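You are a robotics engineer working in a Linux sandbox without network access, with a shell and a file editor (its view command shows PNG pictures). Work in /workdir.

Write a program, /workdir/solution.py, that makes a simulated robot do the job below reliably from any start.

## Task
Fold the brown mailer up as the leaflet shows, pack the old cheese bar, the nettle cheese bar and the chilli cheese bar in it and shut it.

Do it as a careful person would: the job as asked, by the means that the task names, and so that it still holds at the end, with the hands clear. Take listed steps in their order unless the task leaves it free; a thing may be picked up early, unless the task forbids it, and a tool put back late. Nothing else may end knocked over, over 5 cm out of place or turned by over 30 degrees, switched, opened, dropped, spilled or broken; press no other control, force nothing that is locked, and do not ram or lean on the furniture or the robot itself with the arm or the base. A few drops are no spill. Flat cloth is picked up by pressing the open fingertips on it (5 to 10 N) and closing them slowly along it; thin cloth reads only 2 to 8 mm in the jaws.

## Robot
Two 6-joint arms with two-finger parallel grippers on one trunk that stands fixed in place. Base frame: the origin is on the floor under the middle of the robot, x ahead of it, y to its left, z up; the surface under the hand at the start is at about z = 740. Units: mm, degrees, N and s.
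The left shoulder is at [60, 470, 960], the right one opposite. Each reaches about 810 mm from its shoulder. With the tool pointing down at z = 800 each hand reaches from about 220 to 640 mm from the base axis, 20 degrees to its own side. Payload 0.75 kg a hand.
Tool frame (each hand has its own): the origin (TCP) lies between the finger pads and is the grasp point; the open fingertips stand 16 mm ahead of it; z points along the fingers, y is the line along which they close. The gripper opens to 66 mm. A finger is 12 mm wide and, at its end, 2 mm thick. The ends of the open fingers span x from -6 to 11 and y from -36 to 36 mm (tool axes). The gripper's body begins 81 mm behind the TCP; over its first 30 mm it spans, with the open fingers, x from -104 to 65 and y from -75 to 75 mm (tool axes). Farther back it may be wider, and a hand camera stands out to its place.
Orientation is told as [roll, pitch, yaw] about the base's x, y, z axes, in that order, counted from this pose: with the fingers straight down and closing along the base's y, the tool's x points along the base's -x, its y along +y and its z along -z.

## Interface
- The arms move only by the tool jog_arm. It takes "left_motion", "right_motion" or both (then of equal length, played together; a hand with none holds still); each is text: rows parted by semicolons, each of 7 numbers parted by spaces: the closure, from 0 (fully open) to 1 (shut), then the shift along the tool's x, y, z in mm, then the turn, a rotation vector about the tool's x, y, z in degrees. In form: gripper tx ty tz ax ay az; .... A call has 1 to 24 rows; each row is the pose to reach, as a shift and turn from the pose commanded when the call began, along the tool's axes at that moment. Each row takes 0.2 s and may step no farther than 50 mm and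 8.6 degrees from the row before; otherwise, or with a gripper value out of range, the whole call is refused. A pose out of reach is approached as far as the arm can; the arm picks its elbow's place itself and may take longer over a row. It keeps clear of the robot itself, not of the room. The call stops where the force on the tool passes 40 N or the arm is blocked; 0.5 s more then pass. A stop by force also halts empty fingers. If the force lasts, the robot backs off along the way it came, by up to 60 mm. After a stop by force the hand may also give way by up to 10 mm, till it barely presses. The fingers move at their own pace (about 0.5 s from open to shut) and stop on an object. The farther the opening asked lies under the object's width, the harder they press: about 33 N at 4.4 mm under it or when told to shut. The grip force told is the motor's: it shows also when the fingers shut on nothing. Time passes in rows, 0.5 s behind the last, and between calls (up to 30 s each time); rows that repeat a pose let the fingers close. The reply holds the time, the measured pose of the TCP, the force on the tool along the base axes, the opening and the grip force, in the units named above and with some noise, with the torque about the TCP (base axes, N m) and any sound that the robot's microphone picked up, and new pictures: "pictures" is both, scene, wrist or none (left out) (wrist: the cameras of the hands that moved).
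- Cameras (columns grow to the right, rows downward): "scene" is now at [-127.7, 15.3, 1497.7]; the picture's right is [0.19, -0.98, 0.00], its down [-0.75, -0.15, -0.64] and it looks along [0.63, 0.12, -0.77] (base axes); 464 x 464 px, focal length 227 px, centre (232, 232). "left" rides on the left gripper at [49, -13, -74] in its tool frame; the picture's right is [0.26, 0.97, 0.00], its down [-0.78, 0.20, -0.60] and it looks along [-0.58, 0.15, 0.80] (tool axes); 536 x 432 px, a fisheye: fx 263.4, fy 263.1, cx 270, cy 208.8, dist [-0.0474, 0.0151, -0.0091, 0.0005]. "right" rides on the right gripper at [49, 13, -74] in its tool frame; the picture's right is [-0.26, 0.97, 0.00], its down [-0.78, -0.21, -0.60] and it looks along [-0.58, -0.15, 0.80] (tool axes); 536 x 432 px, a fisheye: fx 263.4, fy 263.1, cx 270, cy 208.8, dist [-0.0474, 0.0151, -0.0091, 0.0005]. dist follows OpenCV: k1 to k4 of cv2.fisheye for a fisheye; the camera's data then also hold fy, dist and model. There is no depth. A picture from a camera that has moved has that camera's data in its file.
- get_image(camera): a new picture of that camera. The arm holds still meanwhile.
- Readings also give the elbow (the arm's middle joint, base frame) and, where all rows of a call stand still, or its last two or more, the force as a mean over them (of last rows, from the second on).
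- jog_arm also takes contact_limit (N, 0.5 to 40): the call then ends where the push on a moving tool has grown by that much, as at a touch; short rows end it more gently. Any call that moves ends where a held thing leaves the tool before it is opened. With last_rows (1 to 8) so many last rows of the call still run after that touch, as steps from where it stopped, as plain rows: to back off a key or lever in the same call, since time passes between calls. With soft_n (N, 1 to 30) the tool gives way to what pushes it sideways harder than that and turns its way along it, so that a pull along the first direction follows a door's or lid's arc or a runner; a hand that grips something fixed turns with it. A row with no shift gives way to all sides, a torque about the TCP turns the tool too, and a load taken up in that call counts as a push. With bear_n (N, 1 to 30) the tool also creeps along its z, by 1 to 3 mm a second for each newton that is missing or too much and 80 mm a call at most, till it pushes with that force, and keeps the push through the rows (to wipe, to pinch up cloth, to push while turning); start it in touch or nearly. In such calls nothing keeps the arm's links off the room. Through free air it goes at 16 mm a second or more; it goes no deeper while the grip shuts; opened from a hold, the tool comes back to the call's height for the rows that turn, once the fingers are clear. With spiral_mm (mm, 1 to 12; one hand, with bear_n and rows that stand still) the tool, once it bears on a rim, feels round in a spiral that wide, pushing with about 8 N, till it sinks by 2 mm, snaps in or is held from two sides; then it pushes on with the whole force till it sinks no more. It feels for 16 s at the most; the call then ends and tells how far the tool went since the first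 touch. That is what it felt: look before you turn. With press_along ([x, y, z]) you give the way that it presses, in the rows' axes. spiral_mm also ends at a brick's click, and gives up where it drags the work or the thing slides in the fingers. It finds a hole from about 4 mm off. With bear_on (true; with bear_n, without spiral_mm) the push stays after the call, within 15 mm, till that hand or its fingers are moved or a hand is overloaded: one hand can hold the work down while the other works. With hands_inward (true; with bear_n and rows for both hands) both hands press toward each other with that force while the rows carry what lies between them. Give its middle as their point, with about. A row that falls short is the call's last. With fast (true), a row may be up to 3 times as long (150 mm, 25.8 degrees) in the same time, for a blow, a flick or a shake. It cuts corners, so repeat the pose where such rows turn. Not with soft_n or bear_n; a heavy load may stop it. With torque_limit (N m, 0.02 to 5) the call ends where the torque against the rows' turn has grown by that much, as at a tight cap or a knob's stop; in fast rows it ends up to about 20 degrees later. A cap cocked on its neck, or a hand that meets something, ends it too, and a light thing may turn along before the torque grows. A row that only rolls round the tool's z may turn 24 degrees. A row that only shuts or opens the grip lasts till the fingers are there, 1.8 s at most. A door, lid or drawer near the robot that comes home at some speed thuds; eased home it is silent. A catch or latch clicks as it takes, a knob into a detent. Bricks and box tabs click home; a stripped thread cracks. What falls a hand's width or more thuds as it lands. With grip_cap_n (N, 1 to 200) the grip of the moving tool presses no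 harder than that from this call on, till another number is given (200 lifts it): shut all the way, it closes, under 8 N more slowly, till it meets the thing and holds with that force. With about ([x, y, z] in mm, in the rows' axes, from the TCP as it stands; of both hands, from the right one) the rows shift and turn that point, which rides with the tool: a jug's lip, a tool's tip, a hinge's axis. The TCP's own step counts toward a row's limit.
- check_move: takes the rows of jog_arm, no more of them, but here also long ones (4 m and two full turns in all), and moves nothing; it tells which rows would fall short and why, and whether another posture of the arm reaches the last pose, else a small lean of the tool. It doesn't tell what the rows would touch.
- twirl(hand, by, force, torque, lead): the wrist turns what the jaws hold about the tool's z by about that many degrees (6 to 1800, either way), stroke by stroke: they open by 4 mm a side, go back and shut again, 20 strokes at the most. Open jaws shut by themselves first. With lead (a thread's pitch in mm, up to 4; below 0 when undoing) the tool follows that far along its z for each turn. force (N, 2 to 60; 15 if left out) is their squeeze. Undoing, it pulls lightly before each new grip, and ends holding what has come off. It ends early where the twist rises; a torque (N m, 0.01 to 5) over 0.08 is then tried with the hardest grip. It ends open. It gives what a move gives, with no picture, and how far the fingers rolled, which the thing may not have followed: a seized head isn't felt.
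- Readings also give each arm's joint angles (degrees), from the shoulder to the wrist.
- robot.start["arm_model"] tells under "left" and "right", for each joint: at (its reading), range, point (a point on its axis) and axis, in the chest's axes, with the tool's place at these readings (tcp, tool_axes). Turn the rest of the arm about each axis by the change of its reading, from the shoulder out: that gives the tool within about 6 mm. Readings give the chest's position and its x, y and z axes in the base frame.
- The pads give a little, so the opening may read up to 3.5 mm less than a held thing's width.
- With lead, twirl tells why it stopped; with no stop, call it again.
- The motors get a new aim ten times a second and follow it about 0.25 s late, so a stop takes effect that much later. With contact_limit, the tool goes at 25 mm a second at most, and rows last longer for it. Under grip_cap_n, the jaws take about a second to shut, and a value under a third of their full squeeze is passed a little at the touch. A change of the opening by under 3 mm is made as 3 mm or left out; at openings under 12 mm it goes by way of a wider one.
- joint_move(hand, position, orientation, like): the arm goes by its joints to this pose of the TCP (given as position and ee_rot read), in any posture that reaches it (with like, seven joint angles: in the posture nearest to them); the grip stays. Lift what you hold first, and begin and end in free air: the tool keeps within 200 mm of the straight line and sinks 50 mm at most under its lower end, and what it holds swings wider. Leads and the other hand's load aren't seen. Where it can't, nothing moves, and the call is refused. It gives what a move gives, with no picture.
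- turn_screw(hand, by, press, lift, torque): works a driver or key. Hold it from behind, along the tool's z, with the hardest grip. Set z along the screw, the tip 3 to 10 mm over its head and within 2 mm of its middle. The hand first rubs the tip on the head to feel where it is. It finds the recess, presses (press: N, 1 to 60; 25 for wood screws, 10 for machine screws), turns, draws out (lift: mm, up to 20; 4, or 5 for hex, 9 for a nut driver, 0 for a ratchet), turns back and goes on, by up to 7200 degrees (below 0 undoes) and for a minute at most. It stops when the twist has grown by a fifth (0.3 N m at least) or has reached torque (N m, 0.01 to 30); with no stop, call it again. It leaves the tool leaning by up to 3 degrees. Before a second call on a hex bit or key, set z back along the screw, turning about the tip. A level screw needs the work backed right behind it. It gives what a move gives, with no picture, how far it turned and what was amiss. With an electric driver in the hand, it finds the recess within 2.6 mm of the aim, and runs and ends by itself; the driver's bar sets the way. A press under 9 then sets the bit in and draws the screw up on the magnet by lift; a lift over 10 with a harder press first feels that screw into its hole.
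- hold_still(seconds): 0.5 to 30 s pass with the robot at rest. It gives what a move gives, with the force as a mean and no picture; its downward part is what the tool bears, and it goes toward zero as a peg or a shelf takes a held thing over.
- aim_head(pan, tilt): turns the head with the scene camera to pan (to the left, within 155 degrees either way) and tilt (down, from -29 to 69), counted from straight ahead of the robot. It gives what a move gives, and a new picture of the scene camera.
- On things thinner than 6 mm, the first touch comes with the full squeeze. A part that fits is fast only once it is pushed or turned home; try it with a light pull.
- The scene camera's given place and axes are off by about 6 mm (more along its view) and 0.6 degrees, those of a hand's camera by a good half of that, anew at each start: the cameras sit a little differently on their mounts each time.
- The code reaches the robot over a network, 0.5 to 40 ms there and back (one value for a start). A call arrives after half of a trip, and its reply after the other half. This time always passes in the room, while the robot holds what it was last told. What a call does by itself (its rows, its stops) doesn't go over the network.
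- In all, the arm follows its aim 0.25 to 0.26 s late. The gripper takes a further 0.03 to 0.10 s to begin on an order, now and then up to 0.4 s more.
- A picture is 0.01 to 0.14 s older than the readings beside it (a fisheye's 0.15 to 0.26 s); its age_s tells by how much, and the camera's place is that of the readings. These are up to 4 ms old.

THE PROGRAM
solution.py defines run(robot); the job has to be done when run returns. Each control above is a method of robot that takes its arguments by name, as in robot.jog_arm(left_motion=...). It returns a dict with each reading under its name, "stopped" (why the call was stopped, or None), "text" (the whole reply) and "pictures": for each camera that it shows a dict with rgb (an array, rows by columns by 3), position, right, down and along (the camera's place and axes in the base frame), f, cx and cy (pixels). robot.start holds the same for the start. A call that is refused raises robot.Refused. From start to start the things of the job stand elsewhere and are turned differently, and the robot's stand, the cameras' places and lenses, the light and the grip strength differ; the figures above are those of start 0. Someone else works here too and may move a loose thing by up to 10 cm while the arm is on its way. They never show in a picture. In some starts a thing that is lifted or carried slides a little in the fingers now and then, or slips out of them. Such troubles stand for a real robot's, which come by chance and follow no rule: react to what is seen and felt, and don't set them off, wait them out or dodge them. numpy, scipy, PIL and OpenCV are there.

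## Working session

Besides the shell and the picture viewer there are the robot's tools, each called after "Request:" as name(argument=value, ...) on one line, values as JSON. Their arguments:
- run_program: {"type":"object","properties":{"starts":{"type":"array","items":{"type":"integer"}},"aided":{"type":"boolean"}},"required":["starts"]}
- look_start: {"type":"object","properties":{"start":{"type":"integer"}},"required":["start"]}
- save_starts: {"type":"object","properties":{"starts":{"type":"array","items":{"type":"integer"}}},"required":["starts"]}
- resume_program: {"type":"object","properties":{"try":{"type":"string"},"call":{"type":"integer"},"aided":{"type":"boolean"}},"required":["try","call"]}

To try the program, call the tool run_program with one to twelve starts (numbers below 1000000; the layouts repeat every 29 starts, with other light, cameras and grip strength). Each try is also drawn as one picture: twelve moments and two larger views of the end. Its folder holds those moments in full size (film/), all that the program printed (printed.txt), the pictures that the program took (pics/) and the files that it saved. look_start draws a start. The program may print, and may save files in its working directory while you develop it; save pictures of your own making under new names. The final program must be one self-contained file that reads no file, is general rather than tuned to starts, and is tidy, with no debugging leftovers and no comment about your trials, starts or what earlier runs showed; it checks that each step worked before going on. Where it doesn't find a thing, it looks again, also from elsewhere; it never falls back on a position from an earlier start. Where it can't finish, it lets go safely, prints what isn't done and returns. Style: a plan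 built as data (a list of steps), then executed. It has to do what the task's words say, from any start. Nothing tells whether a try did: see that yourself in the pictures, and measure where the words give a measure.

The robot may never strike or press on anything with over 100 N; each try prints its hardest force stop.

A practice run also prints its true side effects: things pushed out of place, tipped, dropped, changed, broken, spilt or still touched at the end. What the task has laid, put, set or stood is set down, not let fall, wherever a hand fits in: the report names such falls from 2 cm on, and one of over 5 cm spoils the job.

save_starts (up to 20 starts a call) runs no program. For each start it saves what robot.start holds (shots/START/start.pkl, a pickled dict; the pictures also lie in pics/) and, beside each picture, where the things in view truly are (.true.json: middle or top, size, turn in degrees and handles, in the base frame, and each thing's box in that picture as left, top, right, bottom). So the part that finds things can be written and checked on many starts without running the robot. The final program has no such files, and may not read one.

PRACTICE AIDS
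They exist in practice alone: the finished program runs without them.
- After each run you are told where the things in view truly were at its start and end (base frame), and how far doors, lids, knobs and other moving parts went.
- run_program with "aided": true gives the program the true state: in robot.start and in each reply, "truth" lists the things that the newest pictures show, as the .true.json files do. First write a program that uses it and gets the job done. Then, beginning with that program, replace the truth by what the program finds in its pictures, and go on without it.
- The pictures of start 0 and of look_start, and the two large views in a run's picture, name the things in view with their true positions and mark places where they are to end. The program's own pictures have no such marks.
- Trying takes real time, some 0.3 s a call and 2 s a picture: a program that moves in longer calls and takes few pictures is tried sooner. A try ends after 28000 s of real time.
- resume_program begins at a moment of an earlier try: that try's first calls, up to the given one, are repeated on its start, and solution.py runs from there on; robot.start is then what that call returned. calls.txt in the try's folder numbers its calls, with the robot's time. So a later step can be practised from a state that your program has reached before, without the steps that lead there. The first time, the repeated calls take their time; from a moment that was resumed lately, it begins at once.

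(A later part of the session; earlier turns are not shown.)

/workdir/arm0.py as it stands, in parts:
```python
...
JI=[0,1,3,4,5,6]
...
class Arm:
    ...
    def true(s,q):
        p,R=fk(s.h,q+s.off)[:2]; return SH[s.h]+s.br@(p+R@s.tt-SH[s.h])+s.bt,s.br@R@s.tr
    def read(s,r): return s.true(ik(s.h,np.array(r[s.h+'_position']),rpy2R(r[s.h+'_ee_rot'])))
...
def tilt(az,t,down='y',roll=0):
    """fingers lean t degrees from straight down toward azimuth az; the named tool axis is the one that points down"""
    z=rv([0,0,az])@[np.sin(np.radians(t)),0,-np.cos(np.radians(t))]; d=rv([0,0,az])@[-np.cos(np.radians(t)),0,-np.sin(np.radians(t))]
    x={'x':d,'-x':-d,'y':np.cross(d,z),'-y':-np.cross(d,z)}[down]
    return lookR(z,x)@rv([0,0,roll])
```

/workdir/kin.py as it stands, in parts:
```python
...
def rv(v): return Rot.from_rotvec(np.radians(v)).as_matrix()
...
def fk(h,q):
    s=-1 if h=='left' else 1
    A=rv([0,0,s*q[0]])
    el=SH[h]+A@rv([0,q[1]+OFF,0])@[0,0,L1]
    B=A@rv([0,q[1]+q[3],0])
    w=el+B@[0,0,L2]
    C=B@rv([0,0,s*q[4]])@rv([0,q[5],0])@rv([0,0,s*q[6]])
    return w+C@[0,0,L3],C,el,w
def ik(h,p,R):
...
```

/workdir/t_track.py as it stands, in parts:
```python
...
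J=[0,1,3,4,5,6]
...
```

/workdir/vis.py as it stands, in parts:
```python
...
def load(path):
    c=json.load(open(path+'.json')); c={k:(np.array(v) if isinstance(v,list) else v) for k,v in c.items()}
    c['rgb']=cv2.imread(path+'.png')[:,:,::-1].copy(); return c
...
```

```bash
cd /workdir && ls && cat build.sh && cat kin.py
```

```text
arm0.py
build.sh
caldata.py
e1.py
kin.py
mont.py
pics
runs
shots
solution.py
start0
t_cal.py
t_cal2.py
t_cal3.py
t_fing.py
t_k.py
t_outline.py
t_tips.py
t_track.py
tmp
vfit.py
vis.py
#!/bin/bash
cat "$@" > solution.py
import numpy as np, cv2
from scipy.spatial.transform import Rotation as Rot
R0=np.diag([-1.,1,-1])
def rpy2R(r): return Rot.from_euler('xyz',r,degrees=True).as_matrix()@R0
def R2rpy(R): return Rot.from_matrix(R@R0).as_euler('xyz',degrees=True)
def rv(v): return Rot.from_rotvec(np.radians(v)).as_matrix()
def unit(v): v=np.asarray(v,float); return v/np.linalg.norm(v)
SH={'left':np.array([60.,470,960]),'right':np.array([60.,-470,960])}
L1,OFF,L2,L3=305.85,11.227,300.,199.7
def fk(h,q):
    s=-1 if h=='left' else 1
    A=rv([0,0,s*q[0]])
    el=SH[h]+A@rv([0,q[1]+OFF,0])@[0,0,L1]
    B=A@rv([0,q[1]+q[3],0])
    w=el+B@[0,0,L2]
    C=B@rv([0,0,s*q[4]])@rv([0,q[5],0])@rv([0,0,s*q[6]])
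    return w+C@[0,0,L3],C,el,w
def ik(h,p,R):
    s=-1 if h=='left' else 1
    w=np.asarray(p)-L3*R[:,2]; d=w-SH[h]; r=np.hypot(d[0],d[1]); D=np.linalg.norm(d)
    if D>L1+L2-0.5: return None
    q0=np.degrees(np.arctan2(d[1],d[0]))
    el=np.degrees(np.arccos((D*D-L1*L1-L2*L2)/(2*L1*L2)))
    a=np.degrees(np.arctan2(r,d[2])-np.arccos((L1*L1+D*D-L2*L2)/(2*L1*D)))
    q1=a-OFF; q3=el+OFF
    B=rv([0,0,q0])@rv([0,q1+q3,0])
    e=Rot.from_matrix(B.T@R).as_euler('ZYZ',degrees=True)
    return np.array([s*q0,q1,0,q3,s*e[0],e[1],s*e[2]])
def lookR(z,x):
    z=unit(z); x=unit(np.asarray(x,float)-z*np.dot(x,z)); return np.column_stack([x,np.cross(z,x),z])
```

```bash
cd /workdir && cat caldata.py && cat arm0.py && cat e1.py && cat mont.py
```

```text
CAL={0: {'left': [4.4, 2.643, 2.583, -0.138, 0.531, 0.221, -0.452, -0.331, 0.334, 1.763, 0.679, -0.225, -0.948, 0.254, 0.249, 0.119, 0.012, -0.875, 0.319, 6.774, -0.062, -0.026, -0.319], 'right': [-0.889, 0.668, 3.574, -0.301, 0.269, 0.252, 0.514, 0.008, 0.061, -1.721, -1.622, 1.266, -0.775, 0.254, -0.487, 0.071, 0.003, 3.469, 2.195, -1.043, 0.025, -0.082, 0.269]}, 19: {'left': [-1.367, -0.338, 2.196, -0.058, 0.414, 0.055, -0.112, 0.173, -0.43, 0.436, -0.444, 5.434, -0.72, 0.261, -0.512, 0.133, 0.18, 0.148, -1.1, -1.126, 0.008, 0.157, -0.114], 'right': [8.313, -1.715, 2.891, -0.13, 1.053, -0.004, -0.009, -0.804, -0.114, 0.097, 2.141, -0.525, -0.991, 0.021, 0.122, -0.025, -0.344, -1.521, 2.411, -4.498, -0.034, -0.108, 0.086]}}
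for _s in CAL.values():
    for _v in _s.values(): _v[2]-=3
np.set_printoptions(suppress=True)
import pickle
JI=[0,1,3,4,5,6]
FRIC=np.array([.14,.63,0,.45,.3,.3,.2])
def sag(h,q):
    p,C,el,w=fk(h,q); s=-1 if h=='left' else 1
    A=rv([0,0,s*q[0]]); ax=A[:,1]; B=A@rv([0,q[1]+q[3],0]); ax5=B@rv([0,0,s*q[4]])[:,1]
    g=lambda a,o:np.cross(a,p-o)[2]/1000
    return np.array([0,.15-1.9*g(ax,SH[h]),0,.35,-3.5*g(s*B[:,2],w),-1.3*g(ax5,w),0])
def slerp(Ra,Rb,t): return Ra@Rot.from_rotvec(Rot.from_matrix(Ra.T@Rb).as_rotvec()*t).as_matrix()
def ang(Ra,Rb): return np.degrees(Rot.from_matrix(Ra.T@Rb).magnitude())
class Arm:
    def __init__(s,h,c):
        c=np.array(c,float); s.h=h; s.grip=0.; s.state=np.zeros(7)
        s.bt=c[:3]; s.br=rv(c[3:6]); s.off=np.insert(c[6:12],2,0); s.tt=c[12:15]; s.tr=rv([c[15],c[16],0])
    def true(s,q):
        p,R=fk(s.h,q+s.off)[:2]; return SH[s.h]+s.br@(p+R@s.tt-SH[s.h])+s.bt,s.br@R@s.tr
    def read(s,r): return s.true(ik(s.h,np.array(r[s.h+'_position']),rpy2R(r[s.h+'_ee_rot'])))
    def joints(s,p,R):
        Rm=s.br.T@R@s.tr.T; q=ik(s.h,SH[s.h]+s.br.T@(p-s.bt-SH[s.h])-Rm@s.tt,Rm)
        if q is None: raise RuntimeError('unreachable %s %s'%(s.h,p))
        return q-s.off
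    def comp(s,p,R):
        q=s.joints(p,R); dq=(q-s.q+180)%360-180; s.state=np.clip(s.state+dq/.1,-1,1); s.q=q; s.des=(p,R)
        return fk(s.h,q-sag(s.h,q)+FRIC*s.state)[:2]
class Rig:
    def __init__(s,robot,cal):
        s.robot=robot; s.last=robot.start; s.arm={h:Arm(h,cal[h]) for h in cal}; s.B=np.eye(3); s.o=np.zeros(3)
    def resume(s):
        for h,a in s.arm.items():
            p,R=a.read(s.last); a.grip=1-s.last[h+'_opening']/66
            s.jump(h,p,R,world=True)
    def frame(s,x,y,yaw): s.B=rv([0,0,yaw]); s.o=np.array([x,y,740.])
    def jump(s,h,p,R,tip=(0,0,0),world=False):
        a=s.arm[h]; p=np.array(p,float)
        if not world: p=s.o+s.B@p; R=s.B@R
        p=p-R@tip; a.q=q=a.joints(p,R); a.state[:]=0; a.des=(p,R); a.cmd=fk(h,q-sag(h,q))[:2]
        s.last=s.robot.joint_move(hand=h,position=[float(x) for x in a.cmd[0]],orientation=[float(x) for x in R2rpy(a.cmd[1])],like=[float(x) for x in q])
    def where(s,h,tip=(0,0,0)):
        p,R=s.arm[h].read(s.last); return s.B.T@(p+R@tip-s.o)
    def go(s,step=10.,pictures=None,**paths):
        """paths: hand -> list of dict(p,R,tip,g); way points of both hands are passed together"""
        n=max(len(v) for v in paths.values()); rows={h:[] for h in paths}
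        for i in range(n):
            seg={}; m=1
            for h,v in paths.items():
                a=s.arm[h]; w=v[min(i,len(v)-1)]; tip=np.array(w.get('tip',(0,0,0)),float); p0,Ra=a.des; p0=p0+Ra@tip
                Rb=s.B@w['R'] if 'R' in w else Ra
                p1=s.o+s.B@np.array(w['p'],float) if 'p' in w else p0+s.B@np.array(w.get('d',(0,0,0)),float)*(i<len(v))
                seg[h]=(p0,p1,Ra,Rb,tip,a.grip,w.get('g',a.grip))
                m=max(m,np.linalg.norm(p1-p0)/w.get('step',step),ang(Ra,Rb)/6,w.get('n',1))
            m=int(np.ceil(m-1e-6))
            for h,(p0,p1,Ra,Rb,tip,g0,g1) in seg.items():
                a=s.arm[h]
                for k in range(1,m+1):
                    R=slerp(Ra,Rb,k/m); rows[h].append((g0+(g1-g0)*k/m,*a.comp(p0+(p1-p0)*k/m-R@tip,R)))
                a.grip=g1
        N=len(next(iter(rows.values())))
        for i in range(0,N,24):
            kw={}
            for h in rows:
                a=s.arm[h]; p,R=a.cmd
                kw[h+'_motion']=';'.join('%.3f '%g+' '.join('%.3f'%x for x in np.r_[R.T@(P-p),np.degrees(Rot.from_matrix(R.T@Q).as_rotvec())]) for g,P,Q in rows[h][i:i+24])
                a.cmd=rows[h][min(N,i+24)-1][1:]
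            if pictures and i+24>=N: kw['pictures']=pictures
            s.last=s.robot.jog_arm(**kw)
            if s.last['stopped']: print('STOP',s.last['stopped']); raise RuntimeError('stopped')
        return s.last
    def say(s,tag,h,tip=(0,0,0)):
        a=s.arm[h]; d=s.B.T@(a.des[0]+a.des[1]@tip-s.o)
        print(tag,h[0],'at',s.where(h,tip).round(1),'want',d.round(1),'F',(s.B.T@s.last[h+'_wrist_force']).round(0),'op',s.last[h+'_opening'],'|',truth(s.last),s.last.get('sound',''))
def truth(r):
    o=[]
    for t in r.get('truth',{}).get('things',[]) if isinstance(r.get('truth'),dict) else r.get('truth',[]):
        n=t['name'].replace('brown mailer','').split()
        if t['name']=='brown mailer': o.append('M%d,%d,%d y%d t%d'%(*t['centre'],t['yaw']+90,t['tilt']))
        elif 'now' in t and abs(t['now'])>.4: o.append(''.join(w[0] for w in n)+'=%.0f'%t['now'])
    return ' '.join(sorted(o))
def tilt(az,t,down='y',roll=0):
    """fingers lean t degrees from straight down toward azimuth az; the named tool axis is the one that points down"""
    z=rv([0,0,az])@[np.sin(np.radians(t)),0,-np.cos(np.radians(t))]; d=rv([0,0,az])@[-np.cos(np.radians(t)),0,-np.sin(np.radians(t))]
    x={'x':d,'-x':-d,'y':np.cross(d,z),'-y':-np.cross(d,z)}[down]
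    return lookR(z,x)@rv([0,0,roll])
def run(robot):
    r=Rig(robot,CAL[19]); r.frame(370,39,-5)
    T=(4.5,0,16); log=[]
    for p,R in (((100,-230),tilt(90,0,'y')),((120,-260),tilt(60,30,'x'))):
        r.jump('right',(*p,50),R,T)
        r.go(right=[dict(p=(*p,6),tip=T,g=.9)])
        for d in ((0,0,-3),(0,0,-8),(0,0,-14),(5,0,-14),(0,5,-14),(-5,0,-14),(0,-5,-14),(-8,-8,-14),(-4,4,-18),(0,0,-10),(0,0,10)):
            r.go(step=4,right=[dict(p=(p[0]+d[0],p[1]+d[1],d[2]),tip=T)]); log.append((r.arm['right'].cmd,r.last)); r.say('k','right',T)
        r.go(right=[dict(p=(*p,70),tip=T,g=0)])
    pickle.dump(log,open('k.pkl','wb'))
import sys,cv2,numpy as np
# usage: mont.py out cols scale files...
out=sys.argv[1]; cols=int(sys.argv[2]); sc=float(sys.argv[3]); ims=[]
for f in sys.argv[4:]:
    im=cv2.imread(f)
    if im.shape[1]==536: im=im[::-1,::-1]
    c=np.zeros((464,536,3),np.uint8); c[:min(464,im.shape[0]),:min(536,im.shape[1])]=im[:464,:536]
    c=cv2.resize(c,None,fx=sc,fy=sc,interpolation=cv2.INTER_CUBIC if sc>1 else cv2.INTER_AREA)
    cv2.putText(c,f.split('/')[-1][:-4],(5,20),0,0.6,(0,255,255),2); ims.append(c)
while len(ims)%cols: ims.append(ims[0]*0)
cv2.imwrite(out,np.vstack([np.hstack(ims[i:i+cols]) for i in range(0,len(ims),cols)]))
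```

```bash
cd /workdir && cat vis.py && cat vfit.py && ls runs && ls runs/012_start19 && ls start0 start0/pics
```

```text
import numpy as np, cv2, json
from kin import *
def load(path):
    c=json.load(open(path+'.json')); c={k:(np.array(v) if isinstance(v,list) else v) for k,v in c.items()}
    c['rgb']=cv2.imread(path+'.png')[:,:,::-1].copy(); return c
def camR(c):
    R=np.column_stack([c['right'],c['down'],c['along']]); u,s,vt=np.linalg.svd(R); return u@vt
def proj(c,P,R=None,t=None):
    R=camR(c) if R is None else R; t=c['position'] if t is None else t
    q=(np.asarray(P)-t)@R
    if 'dist' in c:
        r=np.hypot(q[...,0],q[...,1])+1e-9; th=np.arctan2(r,q[...,2]); k=c['dist']; t2=th*th
        d=th*(1+t2*(k[0]+t2*(k[1]+t2*(k[2]+t2*k[3]))))/r
        return np.stack([c['cx']+c['f']*d*q[...,0],c['cy']+c['fy']*d*q[...,1]],-1)
    return np.stack([c['cx']+c['f']*q[...,0]/q[...,2],c['cy']+c['f']*q[...,1]/q[...,2]],-1)
def rays(c,uv):
    uv=np.asarray(uv,float)
    x=(uv[...,0]-c['cx'])/c['f']; y=(uv[...,1]-c['cy'])/c.get('fy',c['f'])
    if 'dist' in c:
        d=np.hypot(x,y)+1e-9; th=d.copy(); k=c['dist']
        for _ in range(8):
            t2=th*th; th=d/(1+t2*(k[0]+t2*(k[1]+t2*(k[2]+t2*k[3]))))
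        return np.stack([np.sin(th)*x/d,np.sin(th)*y/d,np.cos(th)],-1)
    v=np.stack([x,y,np.ones_like(x)],-1); return v/np.linalg.norm(v,axis=-1,keepdims=True)
def rect(c,cen,yaw,R=None,t=None,s=2.,z=743,xr=(-140,300),yr=(-250,250)):
    X,Y=np.meshgrid(np.arange(xr[1],xr[0],-1/s),np.arange(yr[1],yr[0],-1/s),indexing='ij')
    P=np.stack([X,Y,0*X],-1)@rv([0,0,yaw]).T+[cen[0],cen[1],z]
    uv=proj(c,P,R,t).astype(np.float32)
    return cv2.remap(c['rgb'],uv[...,0],uv[...,1],cv2.INTER_CUBIC)
from vis import *
import pickle
from scipy.optimize import least_squares
from scipy.ndimage import map_coordinates
np.set_printoptions(precision=2,suppress=True,linewidth=200)
def mount(h):
    s=1 if h=='left' else -1
    return np.array([48.6,-s*12.9,-73.9]),Rot.from_euler('ZYZ',[s*165.2,36.64,-90],degrees=True).as_matrix()
def fpts(o,m=(9.67,-.74,16.06,.17,.18,.5,-.34,.09)):
    x1,x2,z,e,ax,ay,dx,dy=m;P=[];T=[]
    for s in (1,-1):
        c1=np.array([x1,s*(o/2+e),z]);c2=np.array([x2,s*(o/2+e),z]);a=np.array([ax,s*ay,-1]);d=np.array([dx,s*dy,-1])
        for t in np.linspace(2.5,22,10): P.append(c1+a*t);T.append(a*s)
        for t in np.linspace(.25,.75,5): P.append(c2+(c1-c2)*t);T.append(unit(c1-c2)*s)
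        for t in np.linspace(4,35,10): P.append(c2+d*t);T.append(-d*s)
    return np.array(P),np.array(T)
def fit_mount(h,pics):
    X=np.zeros(6);P,T=fpts(66);t0,R0_=mount(h)
    for rng in (12,6,3,2):
        obs=[]
        for c in pics:
            t=t0+X[:3];R=R0_@rv(X[3:]);uv=proj(c,P,R,t);tt=proj(c,P+T*.1,R,t)-uv;tt/=np.linalg.norm(tt,axis=1,keepdims=True);n=np.c_[tt[:,1],-tt[:,0]]
            lum=cv2.GaussianBlur(c['rgb'].astype(np.float32).mean(2),(0,0),.6);ss=np.arange(-rng,rng+.01,.25)
            U=uv[:,None]+n[:,None]*ss[:,None];v=map_coordinates(lum,[U[...,1],U[...,0]],order=1)
            if np.mean(v[:,-1]-v[:,0])<0: n=-n;v=v[:,::-1];U=U[:,::-1]
            g=np.gradient(v,axis=1);j=g.argmax(1);ok=(v[:,-1]-v[:,0]>35)&(j>0)&(j<len(ss)-1)
            obs.append((ok,U[np.arange(len(P)),j],n))
        def res(x):
            uv=proj(pics[0],P,R0_@rv(x[3:]),t0+x[:3])
            return np.r_[np.concatenate([((uv-U)*n).sum(1)[ok] for ok,U,n in obs])/np.sqrt(len(pics)),x/[3,3,3,.3,.3,.3]*.4]
        X=least_squares(res,X,loss='soft_l1',f_scale=.3).x
    return t0+X[:3],R0_@rv(X[3:]),X
HALF=[[(-119,13),(-119,99)],[(-117,104),(-115,130),(-101,156),(-67,156)],[(-58,167),(-54.6,225)],[(-53,227.7),(-44,227.7)],[(-19,227.7),(19,227.7)],[(44,227.7),(53,227.7)],[(54.6,225),(58,167)],[(67,156),(101,156),(115,130),(116.7,106)],
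 [(127,108.5),(133,116.5),(141,124),(150,131),(160,137),(170,142),(209.5,142),(227,93)],[(236,87.5),(266,87.5),(273.5,86),(280,82),(284,75.5),(285.5,68),(285.5,0)],
 [(-42,95),(-21,95)][::-1],[(-42,99.7),(-21,99.7)],[(21,95),(42,95)][::-1],[(21,99.7),(42,99.7)]]
HALF[-4:]=[x[::-1] for x in HALF[-4:]]
OP=[];ON=[];OID=[];SEG=[]
for pl in HALF:
    for a,b in zip(pl[:-1],pl[1:]):
        a=np.array(a,float);b=np.array(b,float);L=np.linalg.norm(b-a);t=(b-a)/L;n=np.array([-t[1],t[0]]);k=max(1,int(L/3));SEG.append((a,b))
        for s in (np.arange(k)+.5)/k*L:
            for sg in (1,-1): OP.append([*((a+t*s)*[1,sg]),3]);ON.append([*(n*[1,sg]),0]);OID.append(len(SEG)-1)
OP=np.array(OP);ON=np.array(ON);OID=np.array(OID)
def fmask(c,t,R,o):
    m=np.zeros(c['rgb'].shape[:2],np.uint8)
    for s in (1,-1):
        V=np.array([(10,0,16),(-1,0,16),(19,25,-34),(19,3,-34),(-18,25,-34),(-18,3,-34),(33,28,-48),(33,4,-48),(-27,28,-56),(-27,5,-56),(22,28,-72),(22,4,-72),(-24,4,-75),(-24,28,-75)],float)+[0,o/2,0];V[:,1]*=s
        for a in V:
            for b in V:
                for cc in V[:2]:
                    e=np.concatenate([np.linspace(a,b,6),np.linspace(b,cc,6),np.linspace(cc,a,6)]);cv2.fillPoly(m,[proj(c,e,R,t).round().astype(np.int32)],1)
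    yy,xx=np.mgrid[:432,:536];m|=(np.hypot(xx-270,yy-208.8)>262)|(xx<3)|(yy<3)|(xx>532)|(yy>428)
    return cv2.dilate(m,np.ones((9,9)))
def fit_flat(c,R,t,mask,P=OP,rngs=(22,12,6,3,2)):
    """R,t: camera in blank frame"""
    im=c['rgb'].astype(np.float32);ch=cv2.GaussianBlur(im[...,0]-im[...,2],(0,0),0.7)
    for rng in rngs:
        uv=proj(c,P,R,t);tt=proj(c,P+np.cross(ON,[0,0,.1]),R,t)-uv;n=np.c_[tt[:,1],-tt[:,0]];n/=np.linalg.norm(n,axis=1,keepdims=True);n*=np.sign(((proj(c,P+ON*.1,R,t)-uv)*n).sum(1))[:,None]
        ss=np.arange(-rng,rng+.01,.25);U=uv[:,None]+n[:,None]*ss[:,None];v=map_coordinates(ch,[U[...,1],U[...,0]],order=1)
        g=-np.gradient(v,axis=1)*4*(map_coordinates(mask,[U[...,1],U[...,0]],order=0,cval=1)==0);k=g.argmax(1);i=np.arange(len(P))
        ok=(g[i,k]>7)&(k>0)&(k<len(ss)-1)&(map_coordinates(mask,[uv[:,1],uv[:,0]],order=0,cval=1)==0)&(np.linalg.norm(P-t,axis=1)<420)
        if rng>6: ok&=OID<len(SEG)-4
        U=U[i,k][ok];nn=n[ok];PP=P[ok]
        res=lambda x:np.r_[((proj(c,PP,rv(x[:3])@R,t+x[3:])-U)*nn).sum(1),x[:3]*.1,x[3:]*.03]
        s=least_squares(res,np.zeros(6),loss='cauchy',f_scale=max(.4,rng/6));R=rv(s.x[:3])@R;t=t+s.x[3:]
    return R,t,ok,U,nn,s
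003_start1
004_start0
005_start0
006_start0
007_start0
007_start3
008_start0
009_start0
009_start19
010_start19
011_start19
012_start19
calls.txt
film
film.png
pics
printed.txt
solution.py
start0:
pics

start0/pics:
000_left.json
000_left.png
000_right.json
000_right.png
000_scene.json
000_scene.png
```

View /workdir/runs/012_start19/film.png

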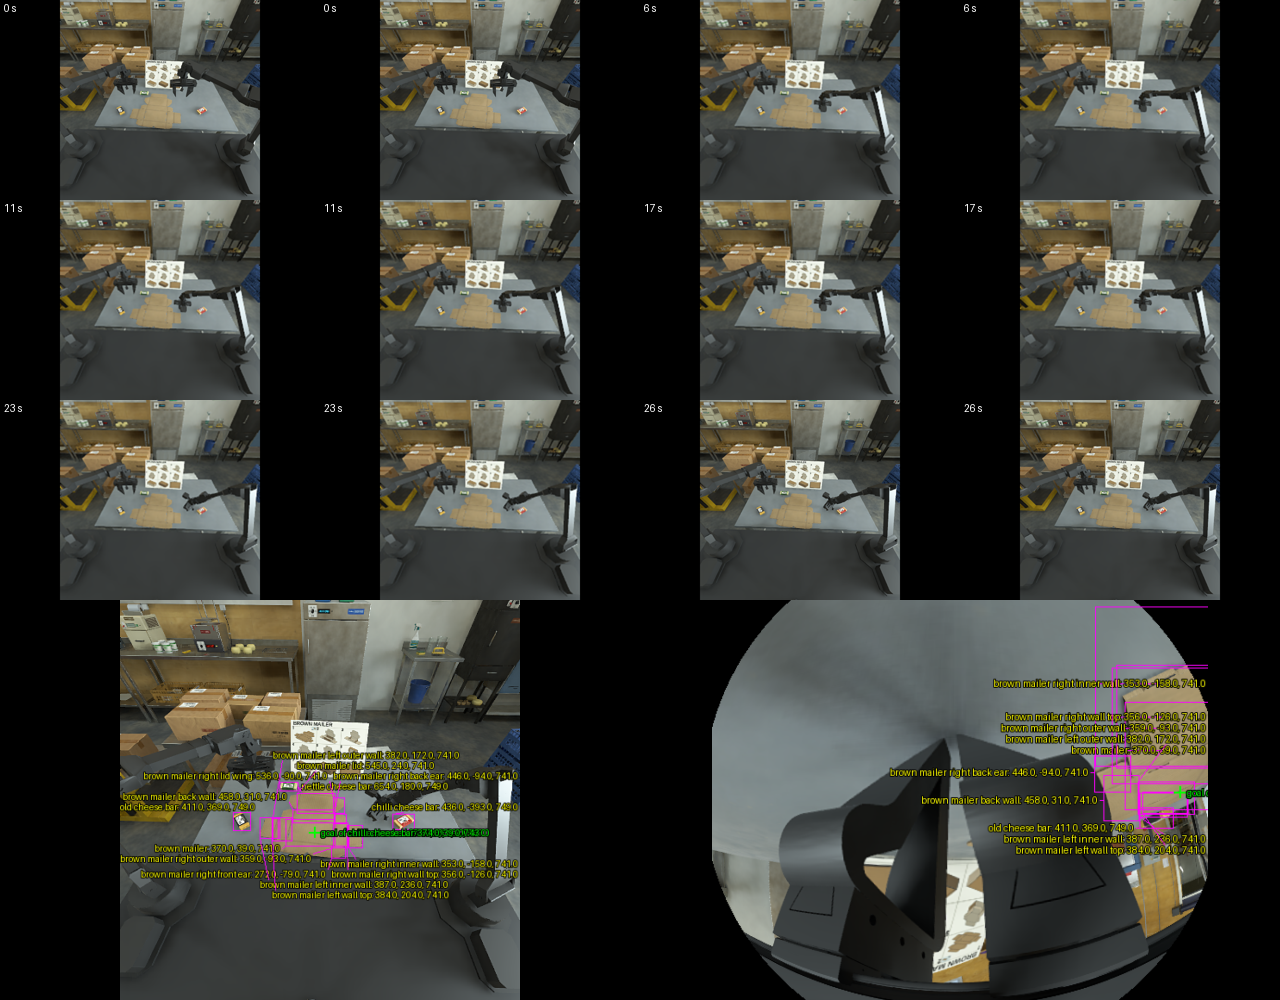

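```bash
cd /workdir && cat runs/012_start19/printed.txt; ls runs/012_start19/film runs/011_start19/pics tmp; python3 -c "
import json
d=json.load(open('shots/19/pics/000_scene.true.json')) if __import__('os').path.exists('shots/19/pics/000_scene.true.json') else None
print(json.dumps(d)[:3500])"; ls shots/19 shots/19/*
```

```text
k r at [ 100.1 -230.5   -1.7] want [ 100. -230.   -3.] F [-1. -1.  5.] op 5.8 |  
k r at [ 100.1 -230.4   -1.8] want [ 100. -230.   -8.] F [-7. -6. 15.] op 5.6 |  
k r at [ 100.5 -230.5   -2.1] want [ 100. -230.  -14.] F [-11. -10.  25.] op 5.6 |  
k r at [ 100.6 -229.5   -2.2] want [ 105. -230.  -14.] F [-19. -15.  27.] op 3.7 |  
k r at [ 100.7 -229.1   -2.3] want [ 100. -225.  -14.] F [-9. -9. 26.] op 3.4 |  
k r at [ 100.3 -228.3   -1.8] want [  95. -230.  -14.] F [ 1.  0. 13.] op 6.7 |  
k r at [ 100.2 -228.4   -1.8] want [ 100. -235.  -14.] F [-11.  -6.  14.] op 6.6 |  
k r at [ 100.  -228.8   -1.5] want [  92. -238.  -14.] F [8. 7. 7.] op 5.4 |  
k r at [ 100.5 -227.9   -2.2] want [  96. -226.  -18.] F [-17. -15.  30.] op 7.4 |  
k r at [ 103.6 -228.2   -0.7] want [ 100. -230.  -10.] F [-6. -5.  2.] op 5.9 |  
k r at [ 101.9 -229.7    9.1] want [ 100. -230.   10.] F [ 6.  6. -6.] op 5.9 |  
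k r at [ 122.5 -259.1    1.4] want [ 120. -260.   -3.] F [-8. -7. 11.] op 6.0 |  
k r at [ 124.6 -258.2    1.4] want [ 120. -260.   -8.] F [-12. -10.  22.] op 6.6 |  
k r at [ 127.  -257.3    1.1] want [ 120. -260.  -14.] F [-18. -14.  31.] op 7.0 |  
STOP stopped in row 2 (right hand): the force on the tool passed its limit at 40 N (the readings are from after the stop); the commanded pose is now the measured one
Traceback (most recent call last):
  File "solution.py", line 124, in run
    r.go(step=4,right=[dict(p=(p[0]+d[0],p[1]+d[1],d[2]),tip=T)]); log.append((r.arm['right'].cmd,r.last)); r.say('k','right',T)
    ~~~~^^^^^^^^^^^^^^^^^^^^^^^^^^^^^^^^^^^^^^^^^^^^^^^^^^^^^^^^^
  File "solution.py", line 100, in go
    if s.last['stopped']: print('STOP',s.last['stopped']); raise RuntimeError('stopped')
                                                           ^^^^^^^^^^^^^^^^^^^^^^^^^^^^^
RuntimeError: stopped
runs/011_start19/pics:
000_left.json
000_left.png
000_right.json
000_right.png
000_scene.json
000_scene.png
003_left.json
003_left.png
003_right.json
003_right.png
016_right.json
016_right.png
017_right.json
017_right.png

runs/012_start19/film:
00_0s.png
01_0s.png
02_6s.png
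03_6s.png
04_11s.png
05_11s.png
06_17s.png
07_17s.png
08_23s.png
09_23s.png
10_26s.png
11_26s.png

tmp:
a.png
avg.png
b.png
calfit.pkl
grid0.png
grid1.png
grid2.png
left.png
off.npy
right.png
{"time_s": 0.0, "things": [{"name": "brown mailer", "centre": [370.0, 39.0, 741.0], "size": [206.0, 118.0, 3.0], "yaw": -95.0, "tilt": 0, "foot_top_z": [740.0, 743.0], "box": [192, 254, 249, 285]}, {"name": "old cheese bar", "centre": [411.0, 369.0, 749.0], "size": [90.0, 46.0, 18.0], "yaw": -141.0, "tilt": 0, "foot_top_z": [740.0, 758.0], "box": [131, 246, 151, 267]}, {"name": "brown mailer inside", "top": [374.0, 39.0, 743.0], "size": [162.0, 91.0], "yaw": -95.0}, {"name": "nettle cheese bar", "centre": [654.0, 180.0, 749.0], "size": [90.0, 46.0, 18.0], "yaw": -92.0, "tilt": 0, "foot_top_z": [740.0, 758.0], "box": [185, 211, 206, 221]}, {"name": "chilli cheese bar", "centre": [436.0, -393.0, 749.0], "size": [90.0, 46.0, 18.0], "yaw": 121.0, "tilt": 0, "foot_top_z": [740.0, 758.0], "box": [316, 248, 341, 266]}, {"name": "brown mailer left inner wall", "centre": [387.0, 236.0, 741.0], "handles": [[389.0, 258.0, 741.0]], "moves": "turns", "axis": [1.0, -0.09, 0.0], "pivot": [385.0, 208.0, 741.0], "now": 0.0, "shut_open": [90.0, 0.0], "box": [161, 252, 183, 276]}, {"name": "brown mailer left wall top", "centre": [384.0, 204.0, 741.0], "moves": "turns", "axis": [1.0, -0.09, 0.0], "pivot": [384.0, 201.0, 741.0], "now": 0.0, "shut_open": [90.0, 0.0], "box": [176, 253, 185, 276]}, {"name": "brown mailer left outer wall", "centre": [382.0, 172.0, 741.0], "moves": "turns", "axis": [1.0, -0.09, 0.0], "pivot": [379.0, 142.0, 741.0], "now": -0.0, "shut_open": [90.0, 0.0], "box": [177, 252, 199, 279]}, {"name": "brown mailer left back ear", "centre": [468.0, 157.0, 741.0], "handles": [[466.0, 178.0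, 741.0]], "moves": "turns", "axis": [1.0, -0.09, 0.0], "pivot": [468.0, 131.0, 741.0], "now": 0.0, "shut_open": [90.0, 0.0], "box": [187, 243, 203, 253]}, {"name": "brown mailer left front ear", "centre": [294.0, 172.0, 741.0], "handles": [[300.0, 193.0, 741.0]], "moves": "turns", "axis": [1.0, -0.09, 0.0], "pivot": [290.0, 146.0, 741.0], "now": -0.0, "shut_open": [90.0, 0.0], "box": [176, 278, 193, 292]}, {"name": "brown mailer right wall top", "centre": [356.0, -126.0, 741.0], "moves": "turns", "axis": [-1.0, 0.09, 0.0], "pivot": [356.0, -123.0, 741.0], "now": 0.0, "shut_open": [90.0, 0.0], "box": [263, 261, 265, 286]}, {"name": "brown mailer right inner wall", "centre": [353.0, -158.0, 741.0], "handles": [[351.0, -180.0, 741.0]], "moves": "turns", "axis": [-1.0, 0.09, 0.0], "pivot": [355.0, -129.0, 741.0], "now": 0.0, "shut_open": [90.0, 0.0], "box": [265, 261, 281, 287]}, {"name": "brown mailer right outer wall", "centre": [359.0, -93.0, 741.0], "moves": "turns", "axis": [-1.0, 0.09, 0.0], "pivot": [361.0, -64.0, 741.0], "now": -0.0, "shut_open": [90.0, 0.0], "box": [247, 258, 264, 287]}, {"name": "brown mailer right front ear", "centre": [272.0, -79.0, 741.0], "handles": [[274.0, -100.0, 741.0]], "moves": "turns", "axis": [-1.0, 0.09, 0.0], "pivot": [272.0, -53.0, 741.0], "now": -0.0, "shut_open": [90.0, 0.0], "box": [245, 285, 261, 299]}, {"name": "brown mailer left lid wing", "centre": [556.0, 137.0, 741.0], "handles": [[570.0, 156.0, 741.0]], "moves": "turns", "axis": [1.0, -0.09, 0.0], "pivot": [551.0, 116.0, 741.0], "now": 0.0, "shut_open": [90.0, 0.0], "box": [196, 225, 209, 243]}, {"name": "brown mailer right back ear", "centre": [446.0, -94.0, 741.0], "handles": [[440.0, -115.0, 741.0]], "moves": "turns", "axis": [-1.0, 0.09, 0.0], "pivot": [450.0, -68.0, 741.0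], "now": 0.0, "shut_open": [90.0, 0.0], "box": [248, 248, 262, 259]}]}
shots/19/start.pkl

shots/19:
pics
start.pkl

shots/19/pics:
000_left.json
000_left.png
000_left.true.json
000_right.json
000_right.png
000_right.true.json
000_scene.json
000_scene.png
000_scene.true.json
```

```bash
cd /workdir && python3 mont.py tmp/a.png 3 1 shots/19/pics/000_scene.png shots/19/pics/000_left.png shots/19/pics/000_right.png && cat runs/011_start19/printed.txt | tail -30; tail -40 runs/011_start19/solution.py | tail -22
```

```text
a l at [6.  4.4 2.7] want [  0.  10. -14.] F [-11.  12.  23.] op 6.9 | M374,33,741 y-5 t0 
a r at [   1.9 -231.4    2.4] want [  -0.  -233.    -1.5] F [-6. -5. 11.] op 65.5 | M374,33,741 y-5 t0 
b r at [   6.1 -228.8    2.1] want [  -0. -220.   -1.] F [-12. -18.  18.] op 65.1 | M377,35,741 y-4 t0 
a l at [8.7 5.3 2.7] want [  0.  10. -14.] F [-9. 11. 22.] op 6.8 | M377,35,741 y-4 t0 
c4 r at [  -0.5 -220.8    6.5] want [   0.  -220.2    8.7] F [ 5.  3. -7.] op 66.0 | M377,35,741 y-4 t0 
c8 r at [  -0.6 -219.9   16.6] want [  -0.  -219.4   17.3] F [ 4.  3. -7.] op 66.0 | M377,35,741 y-4 t0 
c14 r at [  -0.9 -218.5   28.9] want [   0.  -217.    30.1] F [ 4.  2. -7.] op 66.0 | M378,35,741 y-4 t0 
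c20 r at [  -1.1 -214.4   41.1] want [   0.  -213.4   42.6] F [-1. -2. -6.] op 66.0 | M378,34,741 y-4 t0 
c30 r at [   0.4 -204.9   62. ] want [   0.  -204.8   62.3] F [-0. -0. -6.] op 66.0 | M378,34,741 y-4 t0 
c40 r at [   0.3 -194.4   80.3] want [  -0. -193.   80.] F [ 1. -0. -6.] op 66.0 | M378,34,741 y-4 t0 
a l at [9.8 3.5 2.7] want [  0.  10. -14.] F [-7.  6. 19.] op 6.9 | M378,34,741 y-4 t0 
d r at [  -0.9 -217.5   81.5] want [  -0. -218.   80.] F [ 5.  4. -5.] op 66.0 | M378,34,741 y-4 t0 
d r at [  -2.  -218.    81.9] want [  -0. -218.   80.] F [ 5.  3. -5.] op 66.0 | M378,33,741 y-4 t0 
        elif 'now' in t and abs(t['now'])>.4: o.append(''.join(w[0] for w in n)+'=%.0f'%t['now'])
    return ' '.join(sorted(o))
def tilt(az,t,down='y',roll=0):
    """fingers lean t degrees from straight down toward azimuth az; the named tool axis is the one that points down"""
    z=rv([0,0,az])@[np.sin(np.radians(t)),0,-np.cos(np.radians(t))]; d=rv([0,0,az])@[-np.cos(np.radians(t)),0,-np.sin(np.radians(t))]
    x={'x':d,'-x':-d,'y':np.cross(d,z),'-y':-np.cross(d,z)}[down]
    return lookR(z,x)@rv([0,0,roll])
def run(robot):
    r=Rig(robot,CAL[19]); r.frame(370,39,-5)
    T=(4.5,0,16); TR=(4.5,-33,16)
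    r.jump('right',(0,-250,60),tilt(90,55,'-y'),TR)
    r.jump('left',(0,10,80),tilt(-80,25,'x'),T)
    r.go(left=[dict(p=(0,10,20),tip=T,g=.9)],right=[dict(p=(0,-233,15),tip=TR)],pictures='wrist')
    r.go(step=3,left=[dict(p=(0,10,-14),tip=T)],right=[dict(p=(0,-233,-1.5),tip=TR)]); r.say('a','left',T); r.say('a','right',TR)
    r.go(step=2,right=[dict(p=(0,-220,-1),tip=TR)]); r.say('b','right',TR); r.say('a','left',T)
    for a in (4,8,14,20,30,40):
        L=124.5-7
        r.go(step=2,right=[dict(p=(0,-103-L*np.cos(np.radians(a)),124.5*np.sin(np.radians(a))),tip=TR)]); r.say('c%d'%a,'right',TR)
    r.say('a','left',T)
    robot.get_image(camera='right')
    r.go(step=4,right=[dict(d=(0,-25,0),tip=TR)],pictures='wrist'); r.say('d','right',TR)
    r.last=robot.hold_still(seconds=5); r.say('d','right',TR)
```

View /workdir/tmp/a.png

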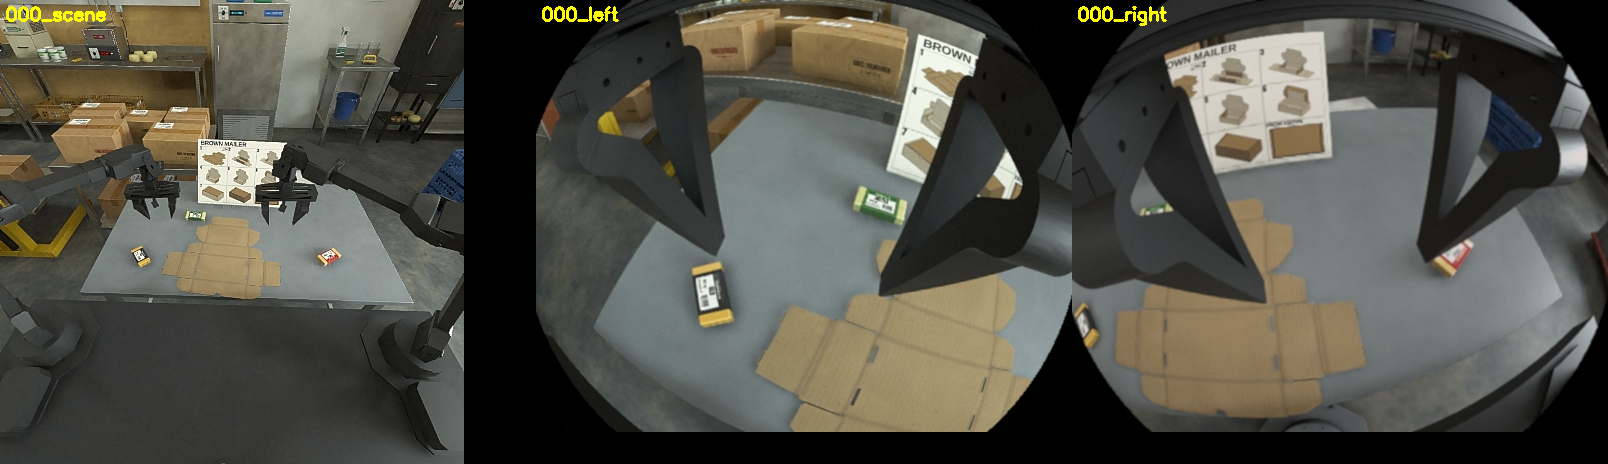

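```bash
cd /workdir && cat t_k.py; cat > t_k2.py <<'E'
from kin import *
exec(open('arm0.py').read())
np.set_printoptions(precision=1,suppress=True)
def jac(h,q,tip):
    p,R=fk(h,q)[:2]; J=[]
    for i in JI:
        d=np.zeros(7); d[i]=1e-3; p1,R1=fk(h,q+d)[:2]
        J.append(np.r_[(p1+R1@tip-p-R@tip)/1000,Rot.from_matrix(R1@R.T).as_rotvec()]/np.radians(1e-3))
    return np.array(J).T
B=rv([0,0,-5]);T=np.array([4.5,0,16]);K=np.array([43,265,227,78,37,10.4])
for p,R,D in (((100,-230,0),tilt(90,0,'y'),[(-.1,.5,-1.3),(-.1,.4,-6.2),(-.5,.5,-11.9),(4.4,-.5,-11.8),(-.7,4.1,-11.7),(-5.3,-1.7,-12.2),(-.2,-6.6,-12.2),(-8,-9.2,-12.5),(-4.5,1.9,-15.8)]),((120,-260,0),tilt(60,30,'x'),[(-2.5,-.9,-4.4),(-4.6,-1.8,-9.4),(-7,-2.7,-15.1)])):
    P=B@p+[370,39,740];R=B@R;q=ik('right',P-R@T,R);J=jac('right',q,T)[:3];C=J@np.diag(1/K)@J.T*1000
    print(q);print(B.T@C@B)
    for d in D: print(d,-B.T@np.linalg.solve(C,B@d))
E
python3 t_k2.py
```

```text
from kin import *
import pickle
from t_track import jac,J
print('-----')
for st in (0,3):
  log=pickle.load(open(f'runs/007_start{st}/track.pkl','rb'))[1:]
  for h in ('left','right'):
    A=[];b=[]
    for c,r in log:
        q=np.array(r[h+'_joint angles']);qm=ik(h,np.array(r[h+'_position']),rpy2R(r[h+'_ee_rot']));e=np.radians(qm-ik(h,*c[h]))[J];Jm=jac(h,q);Jm[:3]/=1000
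        if abs(q[5])<35: continue
        G=np.linalg.inv(Jm.T);A.append(np.c_[G*e,G*Jm[2]][:3]);b.append(r[h+'_wrist_force'])
    A=np.vstack(A);b=np.concatenate(b);x=np.linalg.lstsq(A,b,rcond=1e-6)[0];print(st,h,x.round(1),(b-A@x).std().round(2),b.std().round(2))
[  35.2   40.8    0.    89.1    0.    50.1 -139.8]
[[ 3.6 -1.7  0.6]
 [-1.7  4.2  0.5]
 [ 0.6  0.5  1.1]]
(-0.1, 0.5, -1.3) [-0.6 -0.6  1.8]
(-0.1, 0.4, -6.2) [-2.4 -2.1  8.1]
(-0.5, 0.5, -11.9) [-4.4 -3.9 15.4]
(4.4, -0.5, -11.8) [-6.4 -4.6 16.8]
(-0.7, 4.1, -11.7) [-5.1 -5.1 16.2]
(-5.3, -1.7, -12.2) [-1.8 -2.  13.3]
(-0.2, -6.6, -12.2) [-3.  -1.4 13.6]
(-8, -9.2, -12.5) [ 1.   1.3 10.2]
(-4.5, 1.9, -15.8) [-4.4 -4.7 19.4]
[ 24.   33.1   0.  113.2  64.4  16.6 -91. ]
[[ 3.5 -2.6  0.8]
 [-2.6  4.   0.5]
 [ 0.8  0.5  1.1]]
(-2.5, -0.9, -4.4) [-1.4 -1.3  5.4]
(-4.6, -1.8, -9.4) [-4.  -3.5 12.5]
(-7, -2.7, -15.1) [-7.1 -6.1 20.7]
```

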